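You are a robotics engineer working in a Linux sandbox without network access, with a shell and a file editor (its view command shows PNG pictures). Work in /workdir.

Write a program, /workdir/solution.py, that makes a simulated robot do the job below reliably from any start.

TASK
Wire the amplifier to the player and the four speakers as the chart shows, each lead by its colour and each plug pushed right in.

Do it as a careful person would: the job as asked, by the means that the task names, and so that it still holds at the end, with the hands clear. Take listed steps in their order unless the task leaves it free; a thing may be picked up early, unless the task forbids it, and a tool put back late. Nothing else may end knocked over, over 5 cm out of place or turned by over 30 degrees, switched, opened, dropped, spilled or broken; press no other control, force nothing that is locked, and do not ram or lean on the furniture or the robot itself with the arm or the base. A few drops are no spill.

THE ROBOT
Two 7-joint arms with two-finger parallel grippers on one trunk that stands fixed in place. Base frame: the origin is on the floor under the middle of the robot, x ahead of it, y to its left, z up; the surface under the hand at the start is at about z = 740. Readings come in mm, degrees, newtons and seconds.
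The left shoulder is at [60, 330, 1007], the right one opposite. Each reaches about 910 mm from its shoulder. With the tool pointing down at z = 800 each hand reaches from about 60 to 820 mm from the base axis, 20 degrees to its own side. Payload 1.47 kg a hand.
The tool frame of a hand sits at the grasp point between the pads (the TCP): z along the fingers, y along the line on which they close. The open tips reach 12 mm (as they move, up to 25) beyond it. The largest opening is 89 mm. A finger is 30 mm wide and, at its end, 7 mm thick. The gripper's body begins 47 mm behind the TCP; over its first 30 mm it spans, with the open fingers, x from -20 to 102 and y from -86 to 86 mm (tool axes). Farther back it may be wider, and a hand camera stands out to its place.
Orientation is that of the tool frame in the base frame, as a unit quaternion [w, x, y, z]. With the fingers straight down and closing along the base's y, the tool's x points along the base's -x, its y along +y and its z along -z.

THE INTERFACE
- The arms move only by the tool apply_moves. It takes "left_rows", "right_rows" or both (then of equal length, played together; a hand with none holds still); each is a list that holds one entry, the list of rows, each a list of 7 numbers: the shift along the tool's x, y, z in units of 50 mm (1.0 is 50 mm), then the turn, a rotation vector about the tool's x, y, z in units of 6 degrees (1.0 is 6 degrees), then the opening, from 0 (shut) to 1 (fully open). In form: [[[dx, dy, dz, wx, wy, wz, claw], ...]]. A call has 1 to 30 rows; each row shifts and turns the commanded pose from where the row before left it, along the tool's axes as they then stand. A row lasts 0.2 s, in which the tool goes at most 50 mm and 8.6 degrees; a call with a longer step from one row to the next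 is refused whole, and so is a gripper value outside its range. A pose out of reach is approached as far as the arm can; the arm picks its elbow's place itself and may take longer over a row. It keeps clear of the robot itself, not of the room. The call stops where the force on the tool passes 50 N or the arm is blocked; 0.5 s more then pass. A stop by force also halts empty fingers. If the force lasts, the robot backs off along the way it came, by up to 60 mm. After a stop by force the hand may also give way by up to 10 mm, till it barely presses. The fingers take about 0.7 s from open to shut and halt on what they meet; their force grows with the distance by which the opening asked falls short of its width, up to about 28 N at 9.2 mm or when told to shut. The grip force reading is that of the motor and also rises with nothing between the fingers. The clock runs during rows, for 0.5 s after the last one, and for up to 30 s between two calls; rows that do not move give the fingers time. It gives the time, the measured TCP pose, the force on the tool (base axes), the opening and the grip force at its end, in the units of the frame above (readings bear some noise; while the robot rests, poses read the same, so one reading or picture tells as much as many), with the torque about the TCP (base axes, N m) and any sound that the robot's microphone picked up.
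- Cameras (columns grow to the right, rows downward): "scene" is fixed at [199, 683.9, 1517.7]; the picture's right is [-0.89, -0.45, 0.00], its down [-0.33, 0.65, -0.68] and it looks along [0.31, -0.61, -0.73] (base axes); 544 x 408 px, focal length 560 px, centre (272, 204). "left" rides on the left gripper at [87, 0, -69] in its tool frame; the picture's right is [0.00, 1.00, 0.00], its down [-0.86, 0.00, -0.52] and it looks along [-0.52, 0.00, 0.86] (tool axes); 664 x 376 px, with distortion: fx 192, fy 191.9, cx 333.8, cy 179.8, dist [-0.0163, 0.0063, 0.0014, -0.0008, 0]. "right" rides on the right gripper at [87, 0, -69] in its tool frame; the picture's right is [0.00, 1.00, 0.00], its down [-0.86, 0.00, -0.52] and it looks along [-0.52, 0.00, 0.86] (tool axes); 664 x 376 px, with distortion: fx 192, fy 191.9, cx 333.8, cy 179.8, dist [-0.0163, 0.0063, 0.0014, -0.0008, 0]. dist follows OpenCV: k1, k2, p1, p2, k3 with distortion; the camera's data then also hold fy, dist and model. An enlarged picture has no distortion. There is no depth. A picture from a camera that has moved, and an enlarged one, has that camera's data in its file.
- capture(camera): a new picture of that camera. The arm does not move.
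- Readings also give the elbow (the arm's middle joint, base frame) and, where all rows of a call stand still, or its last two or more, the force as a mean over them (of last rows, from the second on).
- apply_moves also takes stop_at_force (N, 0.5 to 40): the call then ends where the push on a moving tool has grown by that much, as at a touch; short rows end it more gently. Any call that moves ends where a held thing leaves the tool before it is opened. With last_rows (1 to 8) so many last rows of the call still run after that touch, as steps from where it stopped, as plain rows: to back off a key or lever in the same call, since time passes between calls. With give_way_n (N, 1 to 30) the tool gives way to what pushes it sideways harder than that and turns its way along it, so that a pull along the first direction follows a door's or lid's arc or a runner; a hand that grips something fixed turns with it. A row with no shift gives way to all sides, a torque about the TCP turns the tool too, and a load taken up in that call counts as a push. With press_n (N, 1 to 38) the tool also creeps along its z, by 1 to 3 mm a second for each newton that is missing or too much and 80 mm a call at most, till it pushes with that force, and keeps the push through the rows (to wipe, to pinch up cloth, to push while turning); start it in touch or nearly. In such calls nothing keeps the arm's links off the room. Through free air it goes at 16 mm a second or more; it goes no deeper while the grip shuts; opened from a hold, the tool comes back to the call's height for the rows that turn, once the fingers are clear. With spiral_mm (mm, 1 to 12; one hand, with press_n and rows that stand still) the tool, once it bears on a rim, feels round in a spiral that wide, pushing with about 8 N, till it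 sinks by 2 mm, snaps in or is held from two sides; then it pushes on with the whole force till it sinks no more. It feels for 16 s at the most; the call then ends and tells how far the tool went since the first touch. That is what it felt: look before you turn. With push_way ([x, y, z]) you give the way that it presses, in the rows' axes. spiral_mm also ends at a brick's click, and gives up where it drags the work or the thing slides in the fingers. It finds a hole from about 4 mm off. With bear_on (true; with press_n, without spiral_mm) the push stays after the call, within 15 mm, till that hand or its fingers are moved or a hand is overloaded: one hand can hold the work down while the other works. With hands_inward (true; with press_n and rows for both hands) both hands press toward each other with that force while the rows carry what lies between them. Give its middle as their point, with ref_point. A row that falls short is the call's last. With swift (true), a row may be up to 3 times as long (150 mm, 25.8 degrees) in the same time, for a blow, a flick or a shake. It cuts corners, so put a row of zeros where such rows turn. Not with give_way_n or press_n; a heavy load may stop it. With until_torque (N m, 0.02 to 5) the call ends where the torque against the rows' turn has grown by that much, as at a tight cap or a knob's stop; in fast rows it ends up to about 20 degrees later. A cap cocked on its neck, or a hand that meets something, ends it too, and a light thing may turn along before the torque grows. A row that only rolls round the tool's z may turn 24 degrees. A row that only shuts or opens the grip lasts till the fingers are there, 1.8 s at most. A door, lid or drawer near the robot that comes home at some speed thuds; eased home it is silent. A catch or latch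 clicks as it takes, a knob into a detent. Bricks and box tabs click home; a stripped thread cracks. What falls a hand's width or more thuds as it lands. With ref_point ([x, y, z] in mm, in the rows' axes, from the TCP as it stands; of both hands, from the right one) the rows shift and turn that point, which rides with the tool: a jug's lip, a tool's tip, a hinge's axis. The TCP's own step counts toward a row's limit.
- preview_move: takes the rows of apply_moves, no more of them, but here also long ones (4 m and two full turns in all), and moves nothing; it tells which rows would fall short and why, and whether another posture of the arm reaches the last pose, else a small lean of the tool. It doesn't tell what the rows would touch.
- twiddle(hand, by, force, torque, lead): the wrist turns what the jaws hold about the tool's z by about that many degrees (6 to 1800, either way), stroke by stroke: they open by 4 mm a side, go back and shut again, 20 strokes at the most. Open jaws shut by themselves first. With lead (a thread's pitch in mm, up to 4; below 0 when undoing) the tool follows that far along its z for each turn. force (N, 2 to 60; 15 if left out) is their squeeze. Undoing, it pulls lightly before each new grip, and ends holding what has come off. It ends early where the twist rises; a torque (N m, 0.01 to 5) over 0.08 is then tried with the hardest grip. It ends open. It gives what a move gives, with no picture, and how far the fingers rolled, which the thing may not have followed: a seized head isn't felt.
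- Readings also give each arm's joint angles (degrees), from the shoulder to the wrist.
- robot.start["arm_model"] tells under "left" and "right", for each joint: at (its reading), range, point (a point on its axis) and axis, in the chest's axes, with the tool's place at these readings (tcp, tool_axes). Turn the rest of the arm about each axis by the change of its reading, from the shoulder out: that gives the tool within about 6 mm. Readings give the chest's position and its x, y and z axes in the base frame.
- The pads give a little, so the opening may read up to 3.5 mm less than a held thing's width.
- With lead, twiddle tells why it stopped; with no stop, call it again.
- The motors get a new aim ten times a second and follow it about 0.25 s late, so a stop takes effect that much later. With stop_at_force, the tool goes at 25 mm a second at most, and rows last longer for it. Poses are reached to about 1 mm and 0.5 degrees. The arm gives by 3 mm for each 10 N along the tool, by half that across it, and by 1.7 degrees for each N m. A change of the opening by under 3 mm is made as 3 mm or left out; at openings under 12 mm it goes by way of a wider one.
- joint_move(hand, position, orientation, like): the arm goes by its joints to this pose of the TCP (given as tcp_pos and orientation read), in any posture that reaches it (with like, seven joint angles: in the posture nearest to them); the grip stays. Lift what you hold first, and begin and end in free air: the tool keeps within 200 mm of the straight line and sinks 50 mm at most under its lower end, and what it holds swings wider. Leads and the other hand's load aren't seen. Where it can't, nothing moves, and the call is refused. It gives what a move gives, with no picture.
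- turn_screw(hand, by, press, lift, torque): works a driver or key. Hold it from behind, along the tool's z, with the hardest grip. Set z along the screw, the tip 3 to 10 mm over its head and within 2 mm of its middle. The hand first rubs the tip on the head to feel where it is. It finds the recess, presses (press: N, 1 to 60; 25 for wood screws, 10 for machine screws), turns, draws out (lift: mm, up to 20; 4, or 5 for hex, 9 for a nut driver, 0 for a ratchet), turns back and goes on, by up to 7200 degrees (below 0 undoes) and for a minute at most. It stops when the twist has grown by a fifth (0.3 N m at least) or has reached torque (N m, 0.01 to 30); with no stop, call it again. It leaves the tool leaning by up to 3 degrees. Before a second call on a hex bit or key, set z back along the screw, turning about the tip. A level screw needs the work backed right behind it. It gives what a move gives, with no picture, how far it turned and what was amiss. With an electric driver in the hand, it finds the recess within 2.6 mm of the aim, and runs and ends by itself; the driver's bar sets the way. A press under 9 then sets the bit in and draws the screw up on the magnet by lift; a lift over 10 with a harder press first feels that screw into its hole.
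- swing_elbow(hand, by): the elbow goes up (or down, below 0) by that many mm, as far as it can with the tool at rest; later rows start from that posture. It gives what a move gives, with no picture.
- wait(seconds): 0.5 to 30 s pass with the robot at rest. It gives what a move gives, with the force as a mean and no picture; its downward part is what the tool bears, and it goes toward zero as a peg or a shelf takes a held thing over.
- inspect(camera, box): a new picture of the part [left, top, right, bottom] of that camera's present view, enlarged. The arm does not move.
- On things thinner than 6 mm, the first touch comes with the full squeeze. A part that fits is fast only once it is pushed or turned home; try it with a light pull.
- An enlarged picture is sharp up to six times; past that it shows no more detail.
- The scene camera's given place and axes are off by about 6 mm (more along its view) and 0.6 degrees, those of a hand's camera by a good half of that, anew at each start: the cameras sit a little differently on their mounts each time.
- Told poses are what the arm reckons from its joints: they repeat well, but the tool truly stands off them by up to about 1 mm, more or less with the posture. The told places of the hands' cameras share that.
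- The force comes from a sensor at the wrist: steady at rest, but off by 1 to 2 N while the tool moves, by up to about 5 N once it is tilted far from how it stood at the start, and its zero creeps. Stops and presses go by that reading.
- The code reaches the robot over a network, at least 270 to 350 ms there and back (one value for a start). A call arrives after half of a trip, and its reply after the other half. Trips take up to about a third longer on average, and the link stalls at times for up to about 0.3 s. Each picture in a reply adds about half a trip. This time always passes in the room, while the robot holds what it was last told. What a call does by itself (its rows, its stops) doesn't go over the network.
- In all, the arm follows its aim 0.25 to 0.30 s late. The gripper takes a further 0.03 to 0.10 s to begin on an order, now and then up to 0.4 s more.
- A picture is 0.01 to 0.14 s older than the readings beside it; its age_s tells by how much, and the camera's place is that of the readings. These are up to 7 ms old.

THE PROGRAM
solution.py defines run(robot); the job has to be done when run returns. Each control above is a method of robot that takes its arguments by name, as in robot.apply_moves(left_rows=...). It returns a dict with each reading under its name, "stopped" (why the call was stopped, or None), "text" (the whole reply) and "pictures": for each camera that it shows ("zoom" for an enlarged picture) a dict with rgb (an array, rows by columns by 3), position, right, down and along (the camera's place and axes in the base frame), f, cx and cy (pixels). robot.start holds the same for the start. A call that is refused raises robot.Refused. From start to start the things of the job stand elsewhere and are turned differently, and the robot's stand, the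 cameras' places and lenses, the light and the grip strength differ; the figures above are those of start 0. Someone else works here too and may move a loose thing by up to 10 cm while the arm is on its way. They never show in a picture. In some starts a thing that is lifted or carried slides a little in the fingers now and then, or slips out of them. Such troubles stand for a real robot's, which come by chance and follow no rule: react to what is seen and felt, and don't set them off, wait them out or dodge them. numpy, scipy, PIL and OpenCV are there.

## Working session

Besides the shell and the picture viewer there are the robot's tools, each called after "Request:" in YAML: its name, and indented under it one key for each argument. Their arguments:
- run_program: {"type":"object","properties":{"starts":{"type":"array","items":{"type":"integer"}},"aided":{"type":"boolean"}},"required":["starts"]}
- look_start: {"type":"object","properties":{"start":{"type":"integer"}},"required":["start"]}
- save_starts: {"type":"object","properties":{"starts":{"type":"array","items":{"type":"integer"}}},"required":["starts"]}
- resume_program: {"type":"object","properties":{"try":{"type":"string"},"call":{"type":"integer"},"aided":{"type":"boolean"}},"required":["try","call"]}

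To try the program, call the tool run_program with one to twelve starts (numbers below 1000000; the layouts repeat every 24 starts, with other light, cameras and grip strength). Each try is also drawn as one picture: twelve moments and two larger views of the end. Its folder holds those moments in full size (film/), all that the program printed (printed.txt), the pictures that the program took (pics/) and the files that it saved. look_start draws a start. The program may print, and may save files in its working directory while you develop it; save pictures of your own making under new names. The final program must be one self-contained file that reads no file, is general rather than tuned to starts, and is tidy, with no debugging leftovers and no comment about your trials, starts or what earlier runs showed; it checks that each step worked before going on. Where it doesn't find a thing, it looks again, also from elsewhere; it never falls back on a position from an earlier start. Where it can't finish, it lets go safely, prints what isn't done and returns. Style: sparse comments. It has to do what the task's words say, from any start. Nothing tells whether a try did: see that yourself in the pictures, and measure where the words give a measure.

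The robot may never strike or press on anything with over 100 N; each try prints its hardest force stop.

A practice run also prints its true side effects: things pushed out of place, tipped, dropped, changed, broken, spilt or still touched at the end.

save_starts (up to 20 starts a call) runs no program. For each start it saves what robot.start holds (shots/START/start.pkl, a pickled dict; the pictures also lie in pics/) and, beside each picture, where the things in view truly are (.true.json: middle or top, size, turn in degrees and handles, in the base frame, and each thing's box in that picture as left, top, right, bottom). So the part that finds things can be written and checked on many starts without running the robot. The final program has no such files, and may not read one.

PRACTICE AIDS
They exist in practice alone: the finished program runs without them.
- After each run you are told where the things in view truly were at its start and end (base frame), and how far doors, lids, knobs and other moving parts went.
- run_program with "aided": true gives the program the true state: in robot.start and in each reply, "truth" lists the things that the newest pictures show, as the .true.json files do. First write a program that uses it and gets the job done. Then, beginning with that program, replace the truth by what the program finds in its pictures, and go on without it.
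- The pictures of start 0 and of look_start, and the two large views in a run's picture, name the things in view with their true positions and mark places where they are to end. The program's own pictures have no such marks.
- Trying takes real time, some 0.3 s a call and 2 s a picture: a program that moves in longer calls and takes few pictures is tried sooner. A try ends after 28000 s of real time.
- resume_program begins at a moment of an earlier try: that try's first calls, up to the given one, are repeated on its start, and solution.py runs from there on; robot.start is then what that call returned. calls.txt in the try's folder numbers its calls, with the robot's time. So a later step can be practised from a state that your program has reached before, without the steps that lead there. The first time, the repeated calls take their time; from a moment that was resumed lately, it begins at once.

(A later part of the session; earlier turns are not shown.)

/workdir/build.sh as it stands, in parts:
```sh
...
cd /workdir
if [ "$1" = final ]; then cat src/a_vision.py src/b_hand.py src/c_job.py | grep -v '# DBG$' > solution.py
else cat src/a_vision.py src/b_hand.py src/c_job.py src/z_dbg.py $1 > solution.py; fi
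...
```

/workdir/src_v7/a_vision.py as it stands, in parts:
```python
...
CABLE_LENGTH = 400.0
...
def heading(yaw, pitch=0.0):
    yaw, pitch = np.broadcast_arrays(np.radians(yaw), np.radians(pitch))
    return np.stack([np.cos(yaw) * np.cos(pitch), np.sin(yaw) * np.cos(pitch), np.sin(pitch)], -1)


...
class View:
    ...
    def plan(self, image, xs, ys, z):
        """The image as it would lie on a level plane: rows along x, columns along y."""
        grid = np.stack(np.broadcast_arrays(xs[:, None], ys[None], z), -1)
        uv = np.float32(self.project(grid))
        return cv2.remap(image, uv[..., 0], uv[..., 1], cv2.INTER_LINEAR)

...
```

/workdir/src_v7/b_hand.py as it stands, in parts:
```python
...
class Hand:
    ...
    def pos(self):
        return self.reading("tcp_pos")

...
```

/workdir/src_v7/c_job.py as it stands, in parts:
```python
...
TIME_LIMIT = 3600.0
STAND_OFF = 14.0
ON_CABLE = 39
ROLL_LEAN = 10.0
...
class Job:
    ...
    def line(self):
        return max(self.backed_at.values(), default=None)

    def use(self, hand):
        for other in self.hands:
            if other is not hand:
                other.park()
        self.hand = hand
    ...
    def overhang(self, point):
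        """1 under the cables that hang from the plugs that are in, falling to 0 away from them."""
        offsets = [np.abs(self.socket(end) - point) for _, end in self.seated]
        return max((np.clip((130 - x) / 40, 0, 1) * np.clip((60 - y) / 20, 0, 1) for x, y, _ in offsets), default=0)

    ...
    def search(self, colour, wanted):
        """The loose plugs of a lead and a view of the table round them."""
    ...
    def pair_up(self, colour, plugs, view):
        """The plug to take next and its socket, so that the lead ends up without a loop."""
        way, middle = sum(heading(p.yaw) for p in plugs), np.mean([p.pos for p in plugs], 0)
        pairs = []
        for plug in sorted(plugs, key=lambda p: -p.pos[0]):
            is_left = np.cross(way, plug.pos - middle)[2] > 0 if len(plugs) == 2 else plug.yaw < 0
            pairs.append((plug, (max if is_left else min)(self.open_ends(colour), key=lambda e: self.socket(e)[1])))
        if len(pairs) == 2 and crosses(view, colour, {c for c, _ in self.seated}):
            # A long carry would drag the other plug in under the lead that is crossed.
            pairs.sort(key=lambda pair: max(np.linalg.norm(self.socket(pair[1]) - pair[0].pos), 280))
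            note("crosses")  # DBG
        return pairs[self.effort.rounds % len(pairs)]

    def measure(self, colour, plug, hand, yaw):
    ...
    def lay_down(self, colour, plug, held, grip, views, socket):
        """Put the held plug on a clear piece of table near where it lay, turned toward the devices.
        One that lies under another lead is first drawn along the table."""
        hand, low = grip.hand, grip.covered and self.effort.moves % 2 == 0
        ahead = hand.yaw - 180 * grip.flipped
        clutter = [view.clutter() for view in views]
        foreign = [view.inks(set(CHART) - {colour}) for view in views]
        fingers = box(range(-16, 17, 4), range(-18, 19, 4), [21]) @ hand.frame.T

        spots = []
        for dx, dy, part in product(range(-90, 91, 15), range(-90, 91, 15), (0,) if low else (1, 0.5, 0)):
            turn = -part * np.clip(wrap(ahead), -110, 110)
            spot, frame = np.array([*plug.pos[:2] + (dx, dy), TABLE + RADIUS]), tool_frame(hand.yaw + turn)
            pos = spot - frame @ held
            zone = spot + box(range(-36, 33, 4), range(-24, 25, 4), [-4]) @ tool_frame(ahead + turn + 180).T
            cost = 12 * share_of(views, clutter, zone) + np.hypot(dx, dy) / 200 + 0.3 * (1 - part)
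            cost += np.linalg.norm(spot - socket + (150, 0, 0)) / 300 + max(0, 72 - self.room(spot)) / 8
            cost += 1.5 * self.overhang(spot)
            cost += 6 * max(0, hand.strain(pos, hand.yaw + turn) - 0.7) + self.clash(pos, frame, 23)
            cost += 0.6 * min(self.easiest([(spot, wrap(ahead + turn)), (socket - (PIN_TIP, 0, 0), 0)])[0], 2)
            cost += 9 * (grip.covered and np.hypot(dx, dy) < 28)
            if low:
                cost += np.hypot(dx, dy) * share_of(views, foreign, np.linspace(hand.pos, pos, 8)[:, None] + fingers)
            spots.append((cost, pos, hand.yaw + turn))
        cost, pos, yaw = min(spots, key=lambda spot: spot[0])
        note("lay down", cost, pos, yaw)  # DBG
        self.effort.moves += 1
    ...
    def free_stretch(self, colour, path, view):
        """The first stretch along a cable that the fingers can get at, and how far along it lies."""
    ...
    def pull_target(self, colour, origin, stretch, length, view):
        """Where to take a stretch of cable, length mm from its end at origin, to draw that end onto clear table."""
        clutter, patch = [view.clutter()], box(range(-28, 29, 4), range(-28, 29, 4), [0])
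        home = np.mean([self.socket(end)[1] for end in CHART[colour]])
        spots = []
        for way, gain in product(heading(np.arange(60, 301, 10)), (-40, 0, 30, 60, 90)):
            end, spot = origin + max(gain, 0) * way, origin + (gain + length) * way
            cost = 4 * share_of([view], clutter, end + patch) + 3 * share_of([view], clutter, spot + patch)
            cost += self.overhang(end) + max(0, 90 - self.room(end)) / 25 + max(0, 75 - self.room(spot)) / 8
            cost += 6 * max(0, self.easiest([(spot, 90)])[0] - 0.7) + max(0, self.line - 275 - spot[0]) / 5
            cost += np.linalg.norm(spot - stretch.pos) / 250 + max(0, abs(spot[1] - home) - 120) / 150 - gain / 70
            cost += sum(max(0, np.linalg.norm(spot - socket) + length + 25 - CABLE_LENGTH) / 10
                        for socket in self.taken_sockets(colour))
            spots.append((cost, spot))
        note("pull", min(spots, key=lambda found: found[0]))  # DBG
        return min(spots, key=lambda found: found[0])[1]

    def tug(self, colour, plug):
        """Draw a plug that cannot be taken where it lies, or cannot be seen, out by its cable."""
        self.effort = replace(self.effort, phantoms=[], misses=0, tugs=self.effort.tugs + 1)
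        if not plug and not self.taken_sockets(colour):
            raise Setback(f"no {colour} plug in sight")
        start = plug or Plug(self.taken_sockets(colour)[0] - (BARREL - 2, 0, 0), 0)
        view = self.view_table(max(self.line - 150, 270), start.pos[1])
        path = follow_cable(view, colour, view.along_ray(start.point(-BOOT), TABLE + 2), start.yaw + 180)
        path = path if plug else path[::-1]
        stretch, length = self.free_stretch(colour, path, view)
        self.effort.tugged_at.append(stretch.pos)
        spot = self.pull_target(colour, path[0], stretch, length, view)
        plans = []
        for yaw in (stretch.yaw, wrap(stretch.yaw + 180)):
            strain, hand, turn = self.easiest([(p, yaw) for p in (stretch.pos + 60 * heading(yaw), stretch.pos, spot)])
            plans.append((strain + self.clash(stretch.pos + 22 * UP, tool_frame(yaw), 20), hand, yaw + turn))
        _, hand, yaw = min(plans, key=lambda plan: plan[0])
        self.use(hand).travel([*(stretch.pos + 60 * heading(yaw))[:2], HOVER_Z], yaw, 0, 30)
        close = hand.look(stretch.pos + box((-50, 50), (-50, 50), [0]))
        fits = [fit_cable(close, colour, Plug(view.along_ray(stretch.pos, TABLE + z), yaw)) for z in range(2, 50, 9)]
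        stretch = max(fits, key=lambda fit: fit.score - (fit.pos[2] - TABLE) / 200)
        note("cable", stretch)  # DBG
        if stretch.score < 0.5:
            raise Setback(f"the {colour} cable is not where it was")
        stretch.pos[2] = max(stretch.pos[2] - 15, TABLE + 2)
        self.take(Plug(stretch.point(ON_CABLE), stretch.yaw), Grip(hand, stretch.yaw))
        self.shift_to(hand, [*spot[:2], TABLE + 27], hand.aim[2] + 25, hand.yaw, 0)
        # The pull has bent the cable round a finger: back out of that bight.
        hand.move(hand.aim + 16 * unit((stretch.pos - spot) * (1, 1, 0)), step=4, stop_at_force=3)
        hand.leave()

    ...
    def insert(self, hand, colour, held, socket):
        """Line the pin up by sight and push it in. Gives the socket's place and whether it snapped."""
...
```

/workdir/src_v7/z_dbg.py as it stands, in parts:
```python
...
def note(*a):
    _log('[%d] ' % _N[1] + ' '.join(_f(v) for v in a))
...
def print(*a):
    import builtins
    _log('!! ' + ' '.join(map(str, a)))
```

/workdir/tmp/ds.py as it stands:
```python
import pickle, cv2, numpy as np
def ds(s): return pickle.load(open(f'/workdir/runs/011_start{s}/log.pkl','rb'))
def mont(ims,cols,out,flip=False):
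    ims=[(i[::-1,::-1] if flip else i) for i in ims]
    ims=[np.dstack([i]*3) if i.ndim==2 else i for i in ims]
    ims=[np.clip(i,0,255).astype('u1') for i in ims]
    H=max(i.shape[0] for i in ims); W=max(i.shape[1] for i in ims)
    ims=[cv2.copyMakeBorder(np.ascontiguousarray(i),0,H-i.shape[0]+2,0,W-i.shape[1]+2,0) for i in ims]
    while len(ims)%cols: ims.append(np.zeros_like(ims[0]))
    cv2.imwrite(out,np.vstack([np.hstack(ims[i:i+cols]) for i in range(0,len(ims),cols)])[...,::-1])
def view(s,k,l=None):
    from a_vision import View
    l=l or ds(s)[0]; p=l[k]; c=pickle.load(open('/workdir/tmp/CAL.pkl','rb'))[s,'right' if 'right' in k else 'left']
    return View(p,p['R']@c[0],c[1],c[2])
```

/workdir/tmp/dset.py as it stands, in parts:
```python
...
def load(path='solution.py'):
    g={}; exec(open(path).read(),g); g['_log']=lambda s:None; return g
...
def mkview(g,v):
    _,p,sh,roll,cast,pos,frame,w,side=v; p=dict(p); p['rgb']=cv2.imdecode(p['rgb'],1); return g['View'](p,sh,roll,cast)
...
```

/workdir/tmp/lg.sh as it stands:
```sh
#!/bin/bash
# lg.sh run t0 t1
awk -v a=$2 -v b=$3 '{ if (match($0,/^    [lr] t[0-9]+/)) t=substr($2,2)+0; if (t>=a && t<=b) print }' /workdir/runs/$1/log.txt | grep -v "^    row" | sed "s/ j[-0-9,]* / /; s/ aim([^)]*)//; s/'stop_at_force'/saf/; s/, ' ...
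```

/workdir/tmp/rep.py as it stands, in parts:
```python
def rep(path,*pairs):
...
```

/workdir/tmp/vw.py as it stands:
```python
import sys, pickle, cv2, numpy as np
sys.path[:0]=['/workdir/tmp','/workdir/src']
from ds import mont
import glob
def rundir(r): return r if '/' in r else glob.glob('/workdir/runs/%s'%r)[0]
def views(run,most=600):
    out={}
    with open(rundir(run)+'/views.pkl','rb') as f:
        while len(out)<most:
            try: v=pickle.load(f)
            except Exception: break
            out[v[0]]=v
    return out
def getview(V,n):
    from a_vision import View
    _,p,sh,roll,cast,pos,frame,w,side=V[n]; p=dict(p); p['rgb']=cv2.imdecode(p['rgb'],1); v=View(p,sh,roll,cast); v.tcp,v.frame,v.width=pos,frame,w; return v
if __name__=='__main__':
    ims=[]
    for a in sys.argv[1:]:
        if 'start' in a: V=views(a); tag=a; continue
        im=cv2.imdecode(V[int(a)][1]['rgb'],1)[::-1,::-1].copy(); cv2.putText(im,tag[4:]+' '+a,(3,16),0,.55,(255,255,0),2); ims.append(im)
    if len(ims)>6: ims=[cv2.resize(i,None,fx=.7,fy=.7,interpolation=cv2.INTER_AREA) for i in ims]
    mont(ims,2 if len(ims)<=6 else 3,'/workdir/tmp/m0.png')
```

```bash
cd /workdir && cat src/a_vision.py
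```

```text
"""Wire the amplifier to the player and the four speakers. Units: mm, degrees, newtons."""
from collections import Counter
from dataclasses import dataclass, field, replace
from functools import cached_property, lru_cache, partial
from itertools import product

import cv2
import numpy as np
from PIL import Image, ImageDraw, ImageFont
from scipy.ndimage import map_coordinates, maximum_filter, maximum_filter1d
from scipy.spatial.transform import Rotation

TABLE = 740.0
SOCKET_Z = TABLE + 45
DEPTH = 80.0
UP = np.array([0.0, 0.0, 1.0])

# A plug, measured from the middle of its barrel.
RADIUS, BARREL, PIN_TIP, BOOT = 6.0, 13.0, 27.0, 24.0
CABLE_LENGTH = 400.0

SPEAKERS = ("FL", "RL", "FR", "RR")
WIDTH = {"AMPLIFIER": 260.0, "PLAYER": 100.0, **dict.fromkeys(SPEAKERS, 70.0)}
HEIGHT = {"AMPLIFIER": 72.0, "PLAYER": 72.0, **dict.fromkeys(SPEAKERS, 100.0)}

# The chart: each lead's two sockets, as (device, offset to the left of its middle).
CHART = {
    "blue": (("AMPLIFIER", 63.0), ("RL", 0.0)),
    "red": (("AMPLIFIER", -21.0), ("PLAYER", -22.0)),
    "yellow": (("AMPLIFIER", -63.0), ("FR", 0.0)),
    "white": (("AMPLIFIER", 21.0), ("PLAYER", 22.0)),
    "green": (("AMPLIFIER", 105.0), ("FL", 0.0)),
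    "purple": (("AMPLIFIER", -105.0), ("RR", 0.0)),
}
HUES = {"red": 30, "yellow": 80, "green": 166, "blue": -107, "purple": -57}


# ---------------------------------------------------------------- geometry

def wrap(angle):
    return (angle + 180) % 360 - 180


def unit(v):
    return v / np.linalg.norm(v, axis=-1, keepdims=True)


def heading(yaw, pitch=0.0):
    yaw, pitch = np.broadcast_arrays(np.radians(yaw), np.radians(pitch))
    return np.stack([np.cos(yaw) * np.cos(pitch), np.sin(yaw) * np.cos(pitch), np.sin(pitch)], -1)


def left_of(yaw):
    return heading(np.add(yaw, 90))


def box(xs, ys, zs):
    return np.array([(x, y, z) for x in xs for y in ys for z in zs], float)


def climb(score, start, spread, rounds=8, count=160):
    """Maximise a vectorised score near start (cross-entropy method)."""
    rng = np.random.default_rng(0)
    best, mean, spread = np.array(start, float), np.array(start, float), np.array(spread, float)
    for _ in range(rounds):
        trials = np.vstack([best, mean, mean + spread * rng.standard_normal((count, len(mean)))])
        values = score(trials)
        elite = trials[np.argsort(-values)[:count // 10]]
        best, mean, spread = elite[0], elite.mean(0), 0.7 * elite.std(0) + 0.3 * spread
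    return best, values.max()


@dataclass
class Device:
    name: str
    x: float  # x, y: the middle of the face that bears the sockets
    y: float
    yaw: float

    def point(self, back=0.0, left=0.0, z=TABLE):
        back, left, z = (np.asarray(v, float)[..., None] for v in (back, left, z))
        return np.array([self.x, self.y, 0]) + back * heading(self.yaw) + left * left_of(self.yaw) + z * UP

    def corners(self, z=TABLE):
        half = WIDTH[self.name] / 2
        return self.point([0, 0, DEPTH, DEPTH], [-half, half, half, -half], z)

    def distance(self, points):
        """Level distance from the footprint, negative inside it."""
        d = points - self.point(DEPTH / 2)
        out = np.abs(np.stack([d @ heading(self.yaw), d @ left_of(self.yaw)], -1))
        out -= [DEPTH / 2, WIDTH[self.name] / 2]
        return np.linalg.norm(np.maximum(out, 0), axis=-1) + np.minimum(out.max(-1), 0)


@dataclass
class Plug:
    pos: np.ndarray
    yaw: float
    pitch: float = 0.0
    score: float = 0.0

    def point(self, ahead, left=0.0):
        ahead, left = (np.asarray(v, float)[..., None] for v in (ahead, left))
        return self.pos + ahead * heading(self.yaw, self.pitch) + left * left_of(self.yaw)

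    def strip(self, aheads, lefts):
        return self.point(aheads[:, None], lefts)

    def distance(self, points):
        """Level distance from the barrel, the pin or the boot, negative inside them."""
        ahead, side = (points - self.pos) @ heading(self.yaw), np.abs((points - self.pos) @ left_of(self.yaw))
        parts = ((-BARREL - 2, BARREL, RADIUS), (BARREL, PIN_TIP, 1.8), (-BOOT, -BARREL, 3.0))
        return np.min([np.max([rear - ahead, ahead - front, side - radius], 0) for rear, front, radius in parts], 0)


# ------------------------------------------------------------------ vision

class View:
    """An undistorted picture with its camera's pose."""

    def __init__(self, picture, shift=(0, 0, 0), turn=(0, 0, 0), cast=(1, 1, 1)):
        self.rgb = cv2.GaussianBlur(np.float32(picture["rgb"]) / np.float32(cast), (0, 0), 0.7)
        self.grey = self.rgb.mean(2)
        self.origin = np.array(picture["position"]) + shift
        axes = np.array([picture[k] for k in ("right", "down", "along")]).T
        self.axes = axes @ Rotation.from_rotvec(turn, degrees=True).as_matrix()
        self.f = picture["f"]
        self.centre = np.array([picture["cx"], picture["cy"]]) - 0.5
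        self.open = np.ones(self.grey.shape, "f4")

    def hide(self, points):
        """Leave what the hull of these points covers out of the search for leads."""
        uv = np.clip(self.project(points), -3000, 3000)
        cv2.fillConvexPoly(self.open, cv2.convexHull(np.int32(uv)), 0)

    def project(self, points):
        d = (points - self.origin) @ self.axes
        return self.f * d[..., :2] / np.maximum(d[..., 2:], 1) + self.centre

    def sees(self, points):
        uv = self.project(points)
        return ((uv > 1) & (uv < np.array(self.grey.shape[::-1]) - 2)).all(-1)

    def sample(self, image, points):
        uv = self.project(points)
        return map_coordinates(image, [uv[..., 1], uv[..., 0]], order=1, mode="nearest")

    def plan(self, image, xs, ys, z):
        """The image as it would lie on a level plane: rows along x, columns along y."""
        grid = np.stack(np.broadcast_arrays(xs[:, None], ys[None], z), -1)
        uv = np.float32(self.project(grid))
        return cv2.remap(image, uv[..., 0], uv[..., 1], cv2.INTER_LINEAR)

    def along_ray(self, point, z):
        d = point - self.origin
        return self.origin + d * (z - self.origin[2]) / d[2]

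    def chroma(self):
        r, g, b = np.moveaxis(self.rgb, 2, 0)
        return (r - g) / 2 ** 0.5, (r + g - 2 * b) / 6 ** 0.5

    @cached_property
    def background(self):
        """Brightness of the table round each pixel."""
        usual = np.percentile(self.grey, 75)
        bare = np.where((self.grey < 0.45 * usual) | (np.hypot(*self.chroma()) > 0.2 * usual), usual, self.grey)
        small = np.uint8(np.clip(cv2.resize(bare, None, fx=0.2, fy=0.2, interpolation=cv2.INTER_AREA), 0, 255))
        smooth = cv2.GaussianBlur(np.float32(cv2.medianBlur(small, max(int(self.f / 14) | 1, 25))), (0, 0), 2)
        return np.maximum(cv2.resize(smooth, self.grey.shape[::-1]), 0.6 * usual)

    def clutter(self):
        """1 where something other than bare table shows."""
        level = self.background
        odd = (np.hypot(*self.chroma()) > 0.15 * level) | (np.abs(self.grey / level - 1) > 0.28)
        return np.float32(odd | (self.open < 1))

    def ink(self, colour):
        """How much each pixel looks like that lead, from about 0 to 1."""
        a, b = self.chroma()
        size, level = np.hypot(a, b), self.background
        if colour == "white":
            plain = np.clip(2 - size / level / 0.1, 0, 1)
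            return np.clip((self.grey / level - 1) / 0.3, -0.3, 1) * plain * self.open
        off = np.abs(wrap(np.degrees(np.arctan2(b, a)) - HUES[colour]))
        return np.clip(size / level / 0.35, 0, 1) * np.clip((24 - off) / 10, 0, 1) * self.open

    def silhouette(self, colour):
        """A lead at its true width: blur fattens a coloured cable, and shade thins a white barrel."""
        ink, scale = self.ink(colour), self.f / (self.origin[2] - TABLE)
        if colour == "white":
            return maximum_filter(np.clip(2 * ink - 0.4, 0, 1), round(1.8 * scale))
        size = np.hypot(*self.chroma()) / self.background * np.minimum(3 * ink, 1)
        peak = maximum_filter(size, round(9 * scale))
        return np.clip(2.5 * size / (peak + 0.001) - 0.75, 0, 1) * np.clip((peak - 0.18) / 0.1, 0, 1)

    def inks(self, colours):
        """1 where any of these leads shows."""
        return np.float32(np.max([0 * self.open] + [self.ink(colour) for colour in colours], 0) > 0.6)


def share_of(views, images, points):
    """The mean of the images at the points; the later view counts, and 1 where none sees a point."""
    values = 1.0
    for view, image in zip(views, images):
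        values = np.where(view.sees(points), view.sample(image, points), values)
    return values.mean()


def stirred(before, after):
    """The share of a picture in which a lead has come or gone, the camera being at rest."""
    changed = np.zeros(before.grey.shape, bool)
    for colour in CHART:
        a, b = before.ink(colour), after.ink(colour)
        changed |= (a > 0.75) & (maximum_filter(b, 5) < 0.25) | (b > 0.75) & (maximum_filter(a, 5) < 0.25)
    return (changed * before.open * after.open).mean()


def finger_outline(width):
    """Points just inside and just outside the open fingers' outline, in the tool frame."""
    h = width / 2
    edges = (((15, h + 3, 11), (15, h + 6, 11), (0.6, 0, 0.7)),
             ((-9, h, 11), (10, h, 11), (0, -0.8, 0.3)),
             ((-14.8, h, 1), (-14.8, h, 8), (0, -0.9, 0)),
             ((15.6, h + 7, -3), (15.6, h + 7, 9), (0, 0.9, 0)))
    points = np.vstack([np.linspace(a, b, 10) for a, b, _ in edges])
    normals = np.repeat([n for _, _, n in edges], 10, 0)
    points, normals = (np.vstack([v, v * [1, -1, 1]]) for v in (points, normals))
    return points, normals


def fit_camera(picture, tcp, frame, width):
    """From where a camera's own fingers show: its true offset (tool frame), its roll, its colour cast,
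    and the contrast of the faintest edge."""
    view = View(picture)
    points, normals = (v @ frame.T for v in finger_outline(width))
    level = np.percentile(view.grey, 75)

    def contrast(trials, reach):
        seen = tcp + points - (trials[:, :3] @ frame.T)[:, None] - view.origin
        seen -= np.radians(trials[:, 3, None, None]) * np.cross(view.axes[:, 2], seen)
        step = [view.sample(view.grey, view.origin + seen + k * reach * normals) for k in (1, -1)]
        return np.clip((step[0] - step[1]) / level, -0.2, 0.8)

    grid = np.mgrid[-12:13:1.5, -12:13:1.5, -14:15:1.5, 0:1].reshape(4, -1).T
    best = grid[contrast(grid, 1.5).mean(1).argmax()]
    best, _ = climb(lambda t: contrast(t, 0.8).mean(1), best, (1, 1, 1, 0.3))
    best, _ = climb(lambda t: contrast(t, 0.35).mean(1), best, (0.4, 0.4, 0.4, 0.2))
    table = view.rgb[(view.grey > 0.8 * level) & (view.grey < 1.1 * level)]
    cast = np.median(table / table.mean(1, keepdims=True), 0)
    return best[:3], (0, 0, best[3]), cast, contrast(best[None], 0.6).reshape(8, -1).mean(1).min()


def lettering(text, width, height):
    canvas = Image.new("L", (800, 160))
    ImageDraw.Draw(canvas).text((20, 20), text, 255, ImageFont.load_default(100), stroke_width=3)
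    return np.float32(canvas.crop(canvas.getbbox()).resize((width, height), Image.LANCZOS)) / 255


@lru_cache(None)
def top_pattern(name):
    """A device's top, at 1 pixel a mm: rows run back from the face, columns to the left."""
    speaker = name in SPEAKERS
    top = np.zeros((4 * 76, 4 * 64) if speaker else (4 * 28, 4 * 88), "f4")
    top[4 * 56:] = 0.7
    text = lettering(name, *{"AMPLIFIER": (276, 38), "PLAYER": (198, 38)}.get(name, (112, 64)))
    row, col = (105 if speaker else 58) - text.shape[0] // 2, (top.shape[1] - text.shape[1]) // 2 - 3 * speaker
    top[row:row + text.shape[0], col:col + text.shape[1]] = text[::-1, ::-1]
    return cv2.resize(cv2.GaussianBlur(top, (0, 0), 2.5), None, fx=0.25, fy=0.25, interpolation=cv2.INTER_AREA)


def fit_device(view, guess, label_only=False):
    """Refine a device's place by its top. Also gives the match, 1 at best."""
    top = top_pattern(guess.name)
    back, left = np.indices(top.shape) + np.array([0.5, 0.5 - top.shape[1] / 2])[:, None, None]
    busy = np.abs(cv2.Laplacian(cv2.blur(top, (3, 3)), -1)) > 0.005
    keep = (busy | (np.arange(top.size).reshape(top.shape) % 5 == 0)) & (back > 4)
    if label_only:
        keep = (np.abs(back - 26) < 11) & (np.abs(left) < 18)
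    back, left, model = back[keep], left[keep], unit(top[keep] - top[keep].mean())
    z = TABLE + HEIGHT[guess.name]

    def score(trials):
        seen = view.sample(view.grey, np.array([Device(guess.name, *t).point(back, left, z) for t in trials]))
        seen -= seen.mean(1, keepdims=True)
        return seen @ model / (np.linalg.norm(seen, axis=1) + 1)

    best, quality = climb(score, (guess.x, guess.y, guess.yaw), (0.8, 0.8, 1.5), 6, 50)
    return Device(guess.name, *best), quality


def match_turned(plan, pattern, anchor, yaws, count, normalise=False):
    """The best matches of a pattern in a plan, as (value, row, column, yaw) of its anchor pixel."""
    reach = int(np.hypot(*np.maximum(anchor, np.subtract(pattern.shape, anchor)))) + 1
    best, best_yaw = np.full(plan.shape, -9, "f4"), np.zeros(plan.shape)
    for yaw in yaws:
        turn = cv2.getRotationMatrix2D(anchor[::-1], yaw, 1)
        turn[:, 2] += reach - np.array(anchor[::-1])
        kernel, mask = (cv2.warpAffine(a, turn, (2 * reach + 1,) * 2) for a in (pattern, np.ones_like(pattern)))
        value = cv2.filter2D(plan, -1, kernel)
        if normalise:
            mean, square = (cv2.filter2D(a, -1, mask / pattern.size) for a in (plan, plan ** 2))
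            value = (value / pattern.size - mean * pattern.mean()) / pattern.std()
            value /= np.sqrt(np.maximum(square - mean ** 2, 200))
        best_yaw[value > best] = yaw
        best = np.maximum(best, value)
    found = []
    for _ in range(count):
        row, col = np.unravel_index(best.argmax(), best.shape)
        found.append((float(best[row, col]), row, col, best_yaw[row, col]))
        cv2.circle(best, (int(col), int(row)), 30 if normalise else 11, -9, -1)
    return found


def find_devices(view, xs, ys, askew=48):
    """The devices whose tops show whole in the view: name -> (device, match)."""
    found = {}
    for kind in ("AMPLIFIER", "PLAYER", "RL"):
        top, z = top_pattern(kind), TABLE + HEIGHT[kind]
        anchor = ((top.shape[0] - 1) / 2, (top.shape[1] - 1) / 2)
        yaws, count = (range(-askew, askew + 1, 8), 4) if kind in SPEAKERS else (range(-30, 31, 4), 2)
        for value, row, col, yaw in match_turned(view.plan(view.grey, xs, ys, z), top, anchor, yaws, count, True):
            if value < 0.55:
                break
            x, y, _ = np.array([xs[row], ys[col], 0]) - top.shape[0] / 2 * heading(yaw)
            device, quality = fit_device(view, Device(kind, x, y, yaw))
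            if kind in SPEAKERS and quality > 0.7:
                labels = {name: fit_device(view, Device(name, device.x, device.y, device.yaw), True)[1]
                          for name in SPEAKERS}
                device.name = max(labels, key=labels.get)
                device, quality = fit_device(view, device)
                quality = min(quality, labels[device.name])
            whole = view.sees(device.point([5, 5, top.shape[0] - 12], [-30, 30, 0], z)).all()
            if whole and quality > max(0.76, found.get(device.name, (0, 0))[1]):
                found[device.name] = device, quality
    return found


@lru_cache(None)
def plug_pattern():
    ahead, side = np.mgrid[-40:31, -15:16]
    side = np.abs(side)
    parts = ((1.0, (np.abs(ahead) <= 12) & (side >= 2) & (side <= 4)),
             (0.25, (ahead <= -16) & (ahead >= -32) & (side <= 1)),
             (-0.5, (np.abs(ahead) <= 12) & (side >= 8) & (side <= 10)),
             (-0.3, (ahead <= -19) & (ahead >= -30) & (side >= 6) & (side <= 8)),
             (-0.6, (ahead >= 17) & (ahead <= 24) & (side <= 4)))
    return np.float32(sum(weight * part / part.sum() for weight, part in parts))


def plug_likeness(view, own, maybe, poses):
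    """About 1 where a pose (x, y, yaw) shows a barrel with a pin before it and a thin cable behind."""
    middle = np.c_[poses[:, :2], np.full(len(poses), TABLE + RADIUS)][:, None, None]
    ahead, left = (way(poses[:, 2])[:, None, None] for way in (heading, left_of))

    def strip(image, aheads, lefts):
        points = middle + np.array(aheads)[:, None, None] * ahead + np.array(lefts)[:, None] * left
        return np.where(view.sees(points) & (view.sample(view.open, points) > 0.5), view.sample(image, points), np.nan)

    barrel = strip(maybe, range(-9, 10, 2), (-4.2, 0, 4.2)).min(2)
    flanks = strip(own, range(-9, 10, 3), (-8.5, 8.5)).mean(1)
    shoulder = strip(own, (17, 19, 21), (-4, 0, 4)).max(2)
    glint = strip(view.grey / view.background, range(18, 26, 2), (-4.5, -1, 0, 1, 4.5))
    pin = np.minimum(np.abs(glint[..., 1:4] - glint[..., ::4].mean(2, keepdims=True)).max(2) / 0.15, 1)
    pin *= 1 - strip(maybe, range(18, 26, 2), [0])[..., 0]
    neck = strip(maybe, (-20, -23, -26), [0])[..., 0] - strip(own, (-20, -23, -26), (-6, 6)).mean(2)
    parts = ((0.7, barrel, 0), (-0.35, shoulder, 1), (0.15, pin, 0), (0.18, neck, 0),
             (-0.2, flanks, 0), (-0.25, flanks.min(1, keepdims=True), 0))
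    return sum(weight * np.nan_to_num(part, nan=unseen).mean(1) for weight, part, unseen in parts)


def find_plugs(view, colour, xs, ys):
    """Things shaped like a plug of that colour, best first, placed as if they lay on the table."""
    z, own = TABLE + RADIUS, view.silhouette(colour)
    maybe = np.maximum(own, 0.6 * view.inks(set(CHART) - {colour}))
    nudges = np.mgrid[-4:5, -4:5, -8:9:4].reshape(3, -1).T
    found, plugs = [], []
    for value, row, col, yaw in match_turned(view.plan(own, xs, ys, z), plug_pattern(), (40, 15), range(0, 360, 10), 8):
        if value > 0.3:
            poses = nudges + (xs[row], ys[col], yaw)
            scores = plug_likeness(view, own, maybe, poses)
            x, y, yaw = poses[scores.argmax()]
            found.append(Plug(np.array([x, y, z]), wrap(yaw), 0.0, scores.max()))
    for plug in sorted(found, key=lambda p: -p.score):
        if plug.score > 0.48 and all(other.distance(plug.pos) > 2 for other in plugs):
            plugs.append(plug)
    return plugs


def lies_under(view, colour, plug):
    """Whether another lead crosses over the plug: it then shows on the plug and on both sides of it."""
    points = plug.strip(np.arange(-BOOT - 10, PIN_TIP + 10), (9, 0, -9))
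    left, middle, right = view.sample(view.inks(set(CHART) - {colour}), points).T
    flanks = np.minimum(maximum_filter1d(left, 21), maximum_filter1d(right, 21))
    return np.minimum(middle, flanks)[10:-10].max() > 0.5


def crosses(view, colour, others):
    """Whether a lead meets any of the others."""
    return (maximum_filter(view.inks([colour]), 7) * view.inks(others)).sum() > 15


def follow_cable(view, colour, start, yaw):
    """Points 5 mm apart along a cable, as far as it shows (beam search)."""
    own = view.ink(colour)
    image, turns = np.maximum(own, 0.4 * view.inks(CHART)), np.arange(-30, 31, 7.5)
    paths, yaws, scores = start[None, None], np.array([yaw]), np.zeros(1)
    for _ in range(int(CABLE_LENGTH / 5)):
        yaws, paths = (yaws[:, None] + turns).ravel(), np.repeat(paths, len(turns), 0)
        heads = paths[:, -1] + 5 * heading(yaws)
        scores = (scores[:, None] - (turns / 45) ** 2).ravel() + view.sample(image, heads) * view.sees(heads)
        order = np.argsort(-scores)
        _, distinct = np.unique(np.c_[heads[:, :2] // 1.5, yaws // 15][order], axis=0, return_index=True)
        best = order[np.sort(distinct)[:120]]
        paths, yaws, scores = np.concatenate([paths, heads[:, None]], 1)[best], yaws[best], scores[best]
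    return paths[0, :np.cumsum(view.sample(own, paths[0]) * view.sees(paths[0]) - 0.4).argmax() + 1]


def fit_cable(view, colour, guess):
    """The straight stretch of cable next to the guess."""
    ink, stretches = view.ink(colour), []
    for left, turn in product(range(-10, 11), range(-20, 21, 5)):
        stretch = Plug(guess.point(0, left), guess.yaw + turn)
        stretch.score = view.sample(ink, stretch.strip(np.arange(-15, 16, 3), (-1, 0, 1))).mean() - abs(left) / 60
        stretches.append(stretch)
    return max(stretches, key=lambda stretch: stretch.score)


def barrel_outline(origin, trials):
    """Points on the barrel's outline as seen from origin, and the way out at each."""
    pos, axis = trials[:, None, :3], heading(trials[:, 3], trials[:, 4])[:, None]
    sight = unit(pos - origin)
    side = unit(np.cross(axis, sight))
    rise = np.cross(axis, side) * np.sign((axis * sight).sum(-1, keepdims=True))
    along = np.linspace(-11, 11, 10)[:, None]
    front, rear = np.linspace(-0.8, 0.8, 10)[:, None], np.array([-0.8, -0.72, 0.72, 0.8])[:, None]
    parts = [(along * axis + k * RADIUS * side, k * side) for k in (1, -1)]
    for end, across in ((1, front), (-1, rear)):
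        rim = RADIUS * (across * side + end * np.sqrt(1 - across ** 2) * rise)
        parts.append((end * BARREL * axis + rim, end * axis))
    return (pos + np.concatenate([p for p, _ in parts], 1),
            np.concatenate([np.broadcast_to(n, p.shape) for p, n in parts], 1))


def fit_plug(views, colour, guess, spread):
    inks = [view.ink(colour) for view in views]

    def score(trials, reach):
        total = -0.0002 * np.abs(trials[:, 4])
        for view, ink in zip(views, inks):
            points, out = barrel_outline(view.origin, trials)
            total += (view.sample(ink, points - reach * out) - view.sample(ink, points + reach * out)).mean(1)
        return total / len(views)

    best, _ = climb(lambda t: score(t, 1.6), (*guess.pos, guess.yaw, guess.pitch), spread)
    best, quality = climb(lambda t: score(t, 0.6), best, 0.35 * np.array(spread))
    return Plug(best[:3], wrap(best[3]), best[4], quality)


def crossing(lines):
    """The point nearest to lines given as (point, direction)."""
    weights = [np.eye(3) - np.outer(unit(d), unit(d)) for _, d in lines]
    return np.linalg.solve(sum(weights), sum(w @ p for w, (p, _) in zip(weights, lines)))


def triangulate(views, colour, sights):
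    """A plug's pose from where it shows in two views."""
    pos = crossing([(view.origin, sight.pos - view.origin) for view, sight in zip(views, sights)])
    pos = views[1].along_ray(sights[1].pos, np.clip(pos[2], TABLE, TABLE + 50))
    return fit_plug(views, colour, Plug(pos, sights[1].yaw), (1.5, 1.5, 2.5, 4, 8))


def fit_socket(view, guess, yaw, visible=None):
    """The middle of the ring near guess, on its level, and how clearly it shows.
    Without a test of what is visible, only the arc that a plug would leave free counts."""
    angles = np.linspace(0, 2 * np.pi, 48, endpoint=False)[:, None]
    spokes = np.cos(angles) * left_of(yaw) + np.sin(angles) * UP
    spokes, radii = np.vstack([spokes, spokes[::3]]), np.repeat([8.1, 2.8], [48, 16])[:, None]
    arc = (radii[:, 0] > RADIUS) & (spokes[:, 2] > -0.6)
    steps = np.array([heading(yaw), left_of(yaw)])
    image = np.log(view.grey + 10)

    def score(trials):
        middle = guess + (trials @ steps)[:, None]
        inner, ring, outer = (view.sample(image, middle + (radii + d) * spokes) for d in (-1.2, 0, 1.2))
        weight = visible(middle + radii * spokes) if visible else arc
        return (np.clip(ring - np.maximum(inner, outer), -0.1, 0.25) * weight).sum(-1) / (weight.sum(-1) + 8) / 0.25

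    grid = np.mgrid[-12:12.1:0.6, -8:8.1:0.5].reshape(2, -1).T
    best, quality = climb(score, grid[score(grid).argmax()], (0.5, 0.4), 3, 60)
    return guess + best @ steps, quality


def cable_under(view, colour, ring):
    """Whether another lead runs along the panel under the plug in a socket."""
    others = view.inks(set(CHART) - {colour})
    flanks = view.sample(others, ring + box([-2], (-12, -11, -10, 10, 11, 12), range(-14, 5))).reshape(2, 3, -1)
    on_top = view.sample(others, ring + box([-2], (-2, 0, 2), (3, 4, 5)))
    return flanks.mean(1).max(1).min() > 0.8 and on_top.mean() < 0.5


def barrel_end(view, colour, top, way, offsets):
    """How far along way from top the barrel's colour ends, seen against a dark panel."""
    a, b = view.chroma()
    hue = np.radians(HUES.get(colour, 0))
    image = 0.35 * view.grey + (colour != "white") * (a * np.cos(hue) + b * np.sin(hue))
    across = np.array([-2.8, -2.2, 2.2, 2.8])[:, None]
    rim = top + across * np.cross(UP, way) - across ** 2 / (2 * RADIUS) * UP
    before, after = (view.sample(image, rim + (offsets[:, None, None] + d) * way).mean(1) for d in (-0.8, 0.8))
    drop = (before - after) / (np.abs(before).max() + 5)
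    return offsets[drop.argmax()], drop.max()
```

```bash
cd /workdir && python tmp/vw.py 033_start115 109 119 121 125 150 151 && tmp/lg.sh 033_start115 1050 1075 200 | head -30; grep -n "stretch\|^.*pull (" runs/033_start115/log.txt | cut -c1-160
```

```text
    r t1051 n6 yaw-15/0/0 at(341.1,-43.9,767.5) F(1.90,0.30,1.40) T(-0.13,0.18,0.01) w2.3 {saf: 3} 
    r t1052 n1 yaw-15/0/0 at(341.1,-44.0,767.5) F(1.10,0.70,0.90) T(-0.12,0.15,0.01) w19.6  
    r t1054 n5 yaw-15/0/0 at(335.6,-58.8,767.7) F(1.10,0.90,1.00) T(-0.14,0.17,0.01) w19.6 {saf: 3} 
    r t1059 n23 yaw-15/0/0 at(335.6,-58.2,877.2) F(1.00,0.80,0.90) T(-0.12,0.15,0.00) w19.6 {saf: 2.5} 
    view 152
    r t1061 n1 yaw-15/0/0 at(335.6,-58.3,877.0) F(1.00,0.80,1.00) T(-0.11,0.15,0.01) w88.8  
    view 153
[1061] stirred 0.00
    r t1066 n11 yaw-18/0/0 at(372.1,-478.8,1038.5) F(1.10,0.80,0.90) T(-0.11,0.16,0.01) w88.8  
    l t1069 n10 yaw0/22/0 at(493.6,74.9,1059.1) F(0.00,0.10,-0.90) T(0.01,-0.11,0.00) w88.8  
    view 154
    view 155
    l t1073 n5 yaw0/-10/0 at(443.0,15.1,959.2) F(0.60,0.00,0.30) T(0.02,0.07,-0.02) w88.8  
    view 156
[1072] search yellow ()
748:[1020] stretch 0.27 ((306.1,-139.2,742.0),-15.0,0.00,0.00) 20.0
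749:[1020] pull (-0.84,(341.3,-43.3,742.0))
899:[1190] stretch 0.40 ((321.8,-61.3,742.0),-41.2,0.00,0.00) 50.0
900:[1190] pull (-0.63,(363.0,-188.5,742.0))
1047:[1352] stretch 0.28 ((319.4,-166.2,742.0),-25.0,0.00,0.00) 35.0
1048:[1352] pull (-0.72,(349.5,-54.2,742.0))
1674:[2104] stretch 0.18 ((307.4,-180.2,742.0),-20.1,0.00,0.00) 20.0
1675:[2104] pull (-0.87,(343.1,-83.0,742.0))
1823:[2267] stretch 0.31 ((317.6,-108.9,742.0),-45.0,0.00,0.00) 35.0
1824:[2267] pull (-0.80,(351.2,8.1,742.0))
1999:[2489] stretch 0.28 ((313.0,-9.4,742.0),-17.5,0.00,0.00) 35.0
2000:[2489] pull (-0.81,(346.5,-124.7,742.0))
2146:[2652] stretch 0.24 ((317.6,-140.1,742.0),-26.2,0.00,0.00) 30.0
2147:[2652] pull (-0.81,(349.4,-26.0,742.0))
2459:[2986] stretch 0.45 ((326.8,-33.5,742.0),-37.5,0.00,0.00) 55.0
2460:[2986] pull (-0.70,(362.4,-167.1,742.0))
2606:[3152] stretch 0.17 ((307.3,-154.9,742.0),-12.5,0.00,0.00) 20.0
2607:[3152] pull (-0.87,(342.5,-58.3,742.0))
2755:[3313] stretch 0.28 ((320.8,-72.2,742.0),-40.0,0.00,0.00) 35.0
2756:[3313] pull (-0.81,(351.7,42.8,742.0))
2927:[3518] stretch 0.80 ((352.6,-55.8,742.0),-51.3,0.00,0.00) 100.0
2928:[3518] pull (-0.46,(387.8,-198.3,742.0))
```

View /workdir/tmp/m0.png

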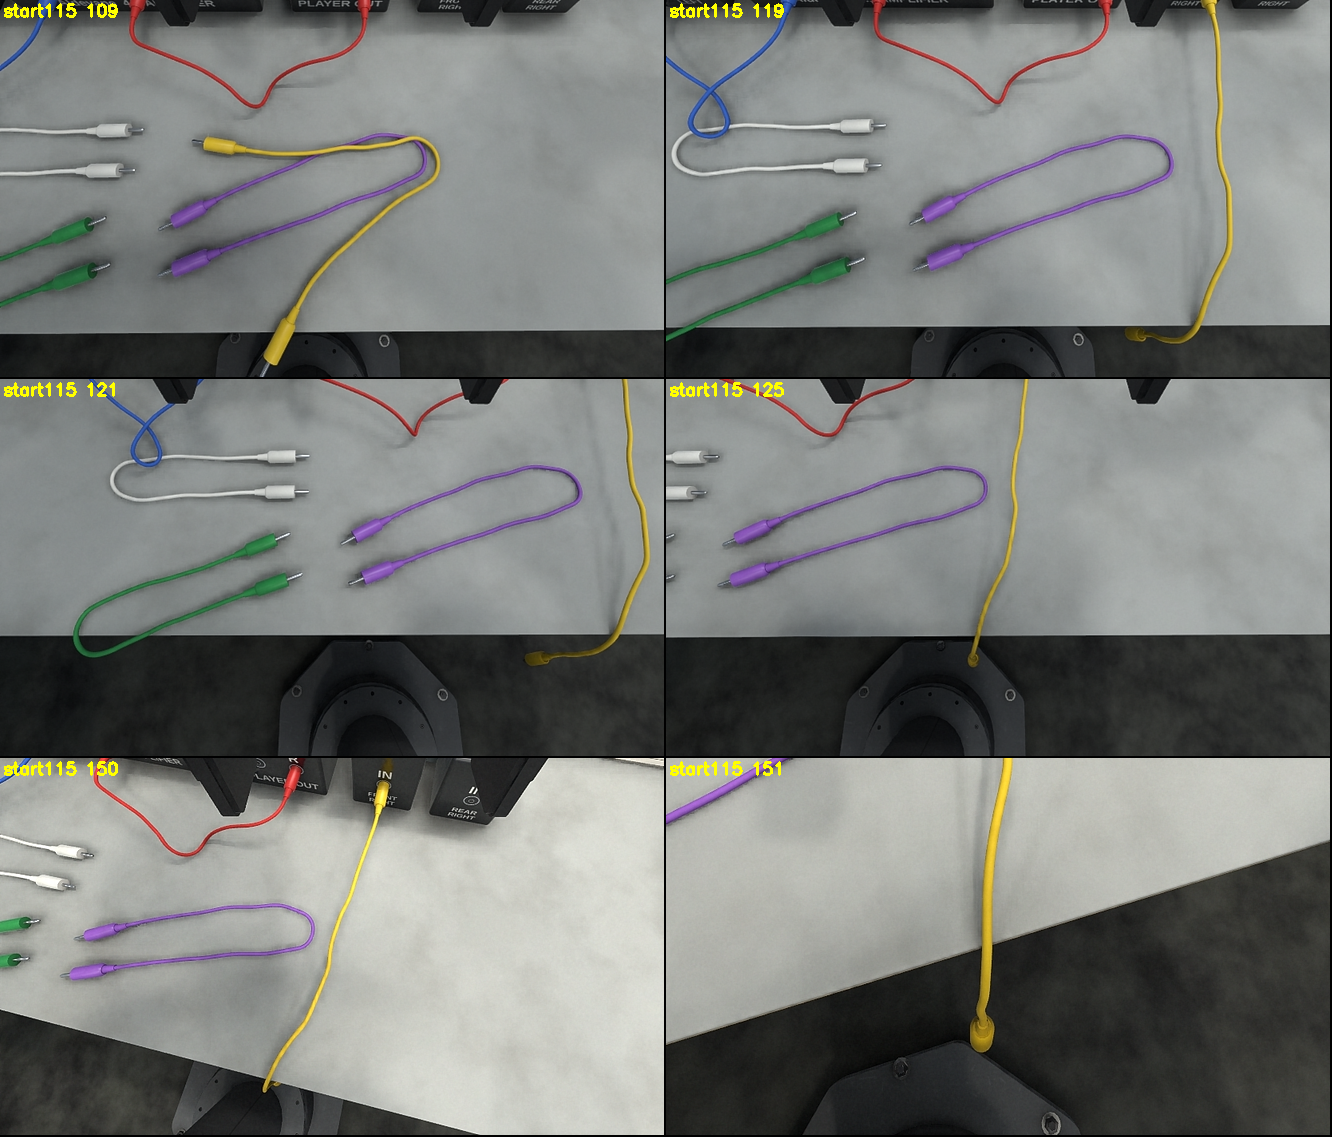

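```bash
cd /workdir && cat tmp/dset.py | head -60; cat src/z_dbg.py; cat tmp/r_hook.py
```

```text
import sys,pickle,time,re,os,numpy as np,cv2
sys.path[:0]=['/workdir/tmp','/workdir/src']; os.chdir('/workdir')
cv2.setNumThreads(1)
from ds import mont
def load(path='solution.py'):
    g={}; exec(open(path).read(),g); g['_log']=lambda s:None; return g
_start=pickle.load(open('shots/0/start.pkl','rb'))
def mkjob(g,s):
    class R: start=_start; Refused=KeyError
    job=g['Job'](R); job.devices={k:g['Device'](**v) for k,v in s['devices'].items()}; job.backed_at=dict(s['backed']); job.seated=set(s['seated']); return job
def mkview(g,v):
    _,p,sh,roll,cast,pos,frame,w,side=v; p=dict(p); p['rgb']=cv2.imdecode(p['rgb'],1); return g['View'](p,sh,roll,cast)
def crop(g,view,p,text=''):
    pts=p.strip(np.arange(38,-50,-1.0),np.arange(22,-23,-1.0))
    im=np.dstack([view.sample(view.rgb[...,k],pts) for k in range(3)]); im=np.uint8(np.clip(im*150/np.percentile(view.grey,75),0,255)).copy()
    im=cv2.resize(im,None,fx=1.3,fy=1.3); cv2.putText(im,text,(0,9),0,.33,(255,255,0),1); return im


import time as _time, pickle as _pickle
_T0 = _time.time()
_N = [0, 0.0]
def _f(v):
    if isinstance(v, (float, np.floating)): return '%.2f' % v if abs(v) < 3 else '%.1f' % v
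    if isinstance(v, dict): return ' '.join('%s%s' % (k, _f(x)) for k, x in v.items())
    if isinstance(v, Plug): return _f([v.pos, v.yaw, v.pitch, v.score])
    if isinstance(v, (list, tuple, np.ndarray)): return '(' + ','.join(_f(x) for x in v) + ')'
    return str(v)
def _log(s):
    with open('log.txt', 'a') as f: f.write(s + '\n')
def note(*a):
    _log('[%d] ' % _N[1] + ' '.join(_f(v) for v in a))
def trace(h, rows, options):
    r = h.reply; _N[1] = r['time_s']
    odd = [l[:150] for l in r['text'].split('\n') if not l.startswith(('left_', 'right_', 'chest', 'time_s')) and 'allow a turn' not in l and 'stops so far' not in l]
    _log('    %s t%.0f n%d aim%s yaw%.0f/%.0f/%.0f at%s F%s T%s w%.1f j%s %s %s' % (h.side[0], r['time_s'], len(rows), _f(h.aim), h.yaw, h.pitch, h.roll, _f(h.pos), _f(h.reading('ft_force')), _f(h.reading('ft_torque')), h.width,
         ','.join('%.0f' % v for v in h.reading('joint angles')), options or '', odd or ''))
def keep(h, picture):
    _N[0] += 1
    p = dict(picture); p['rgb'] = cv2.imencode('.png', picture['rgb'])[1]
    with open('views.pkl', 'ab') as f: _pickle.dump((_N[0], p, h.frame @ h.shift, h.skew, h.cast, h.pos, h.frame, h.width, h.side), f)
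    _log('    view %d' % _N[0])
def print(*a):
    import builtins
    _log('!! ' + ' '.join(map(str, a)))

class _R:
    def __init__(self, robot):
        self.r = robot
        pics = {k: robot.capture(camera=k)['pictures'][k] for k in ('left', 'right')}
        self.start = dict(robot.wait(seconds=0.5), pictures=pics, arm_model={'left': {'point': [[60.0, 330.0, 0.0]]}, 'right': {'point': [[60.0, -330.0, 0.0]]}})
    def __getattr__(self, k): return getattr(self.r, k)
def run(robot):
    if robot.start['time_s'] < 1: return Job(robot).run()
    global TIME_LIMIT
    TIME_LIMIT = robot.start['time_s'] + 900
    job = Job(_R(robot))
    for hand in job.hands[::-1]: job.use(hand).calibrate()
    job.survey()
    job.backed_at = {n: d.x for n, d in job.devices.items() if n == 'AMPLIFIER'}
    for c in CHART:
        for e in CHART[c]: job.attempt(job.review, c, e)
    for c in CHART:
        if len(job.open_ends(c)) == 1: job.wire(c)
    for h in job.hands: h.park()
    note("END", len(job.seated), 0)
```

```bash
cd /workdir && cat > tmp/edge.py <<'E'
import sys,glob,pickle,re
sys.path.insert(0,'/workdir/tmp')
from dset import *
g=load()
for d in sorted(glob.glob('runs/033_*')+glob.glob('runs/026_*')):
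    log=open(d+'/log.txt').read()
    line=max(float(m) for m in re.findall(r'pushed \S+ ([\d.]+) True',log))
    m=re.search(r'view (\d+)\n\[\d+\] search',log); n=int(m.group(1))
    f=open(d+'/views.pkl','rb')
    while True:
        v=pickle.load(f)
        if v[0]==n: break
    view=mkview(g,v); xs=np.arange(line-340,line-200); ys=np.arange(-100,250)
    pl=np.median(view.plan(view.grey,xs,ys,740.),1)
    e=xs[np.argmax(np.diff(pl))]
    print(d[5:],round(line),round(e),round(line-e))
E
python tmp/edge.py
```

```text
026_start100 587 296 291
026_start101 536 244 292
026_start102 486 193 293
026_start103 536 244 292
026_start104 586 294 292
026_start105 536 244 292
026_start106 486 193 293
026_start107 586 296 290
026_start96 486 196 290
026_start97 487 196 291
026_start98 536 244 292
026_start99 486 194 292
033_start108 486 196 290
033_start110 486 197 289
033_start115 586 294 292
033_start118 586 296 290
033_start119 586 294 292
033_start120 486 195 291
033_start121 486 194 292
033_start122 536 244 292
033_start123 486 195 291
033_start124 586 297 289
033_start125 536 245 291
033_start126 486 196 290
```

```bash
cd /workdir && cat tmp/rep.py && python - <<'E'
import sys; sys.path.insert(0,'tmp')
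from rep import rep
rep('src/c_job.py',
"""        return max(self.backed_at.values(), default=None)
""","""        return max(self.backed_at.values(), default=None)

    @property
    def edge(self):
        return self.line - FREE_TABLE
""",
"STAND_OFF = 14.0\n","FREE_TABLE = 290.0  # from the row of devices to the table's front edge\nSTAND_OFF = 14.0\n",
"""            note("crosses")  # DBG
""","""            note("crosses")  # DBG
        pairs.sort(key=lambda pair: pair[0].pos[0] > self.edge + 15)
""",
"""            cost += 1.5 * self.overhang(spot)
""","""            cost += 1.5 * self.overhang(spot) + max(0, self.edge + 85 - spot[0]) / 70
""",
"""        spots = []
        for way, gain in product(heading(np.arange(60, 301, 10)), (-40, 0, 30, 60, 90)):
""","""        yaws = np.arange(-50, 51, 10) if origin[0] < self.edge + 30 else np.arange(60, 301, 10)
        spots = []
        for way, gain in product(heading(yaws), (-40, 0, 30, 60, 90)):
""",
"max(0, self.line - 275 - spot[0]) / 5","max(0, self.edge + 15 - spot[0]) / 5",
"""        stretch, length = self.free_stretch(colour, path, view)
""","""        off_table = np.argmax(path[:, 0] > self.edge + 8)
        path = path[off_table:]
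        stretch, length = self.free_stretch(colour, path, view)
        if off_table:
            length += 5 * off_table if plug else max(CABLE_LENGTH - 5 * len(path), 0)
""",
"hand.aim[2] + 25, hand.yaw, 0)","hand.aim[2] + (65 if off_table else 25), hand.yaw, 0)",
)
E
grep -n "" runs/033_start115/calls.txt | awk 'NR>=425 && NR<=445' | cut -c1-120; ./build.sh tmp/r_hook.py
```

```text
def rep(path,*pairs):
    s=open(path).read()
    for a,b in zip(pairs[::2],pairs[1::2]):
        if isinstance(a,tuple):
            i=s.index(a[0]); j=s.index(a[1],i) if a[1] else len(s); s=s[:i]+b+s[j:]
        else:
            assert s.count(a)==1,(s.count(a),a); s=s.replace(a,b)
    open(path,'w').write(s)
425:425 936.0 s apply_moves
426:426 936.3 s inspect
427:427 937.0 s inspect
428:428 939.3 s apply_moves
429:429 939.6 s inspect
430:430 941.7 s apply_moves
431:431 942.1 s inspect
432:432 942.8 s inspect
433:433 945.8 s apply_moves
434:434 946.1 s inspect
435:435 948.8 s apply_moves
436:436 949.2 s inspect
437:437 951.8 s apply_moves
438:438 952.2 s inspect
439:439 955.8 s apply_moves
440:440 956.1 s inspect
441:441 959.4 s apply_moves
442:442 962.1 s apply_moves
443:443 962.5 s inspect
444:444 965.7 s apply_moves
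445:445 967.5 s apply_moves
1650 solution.py
```

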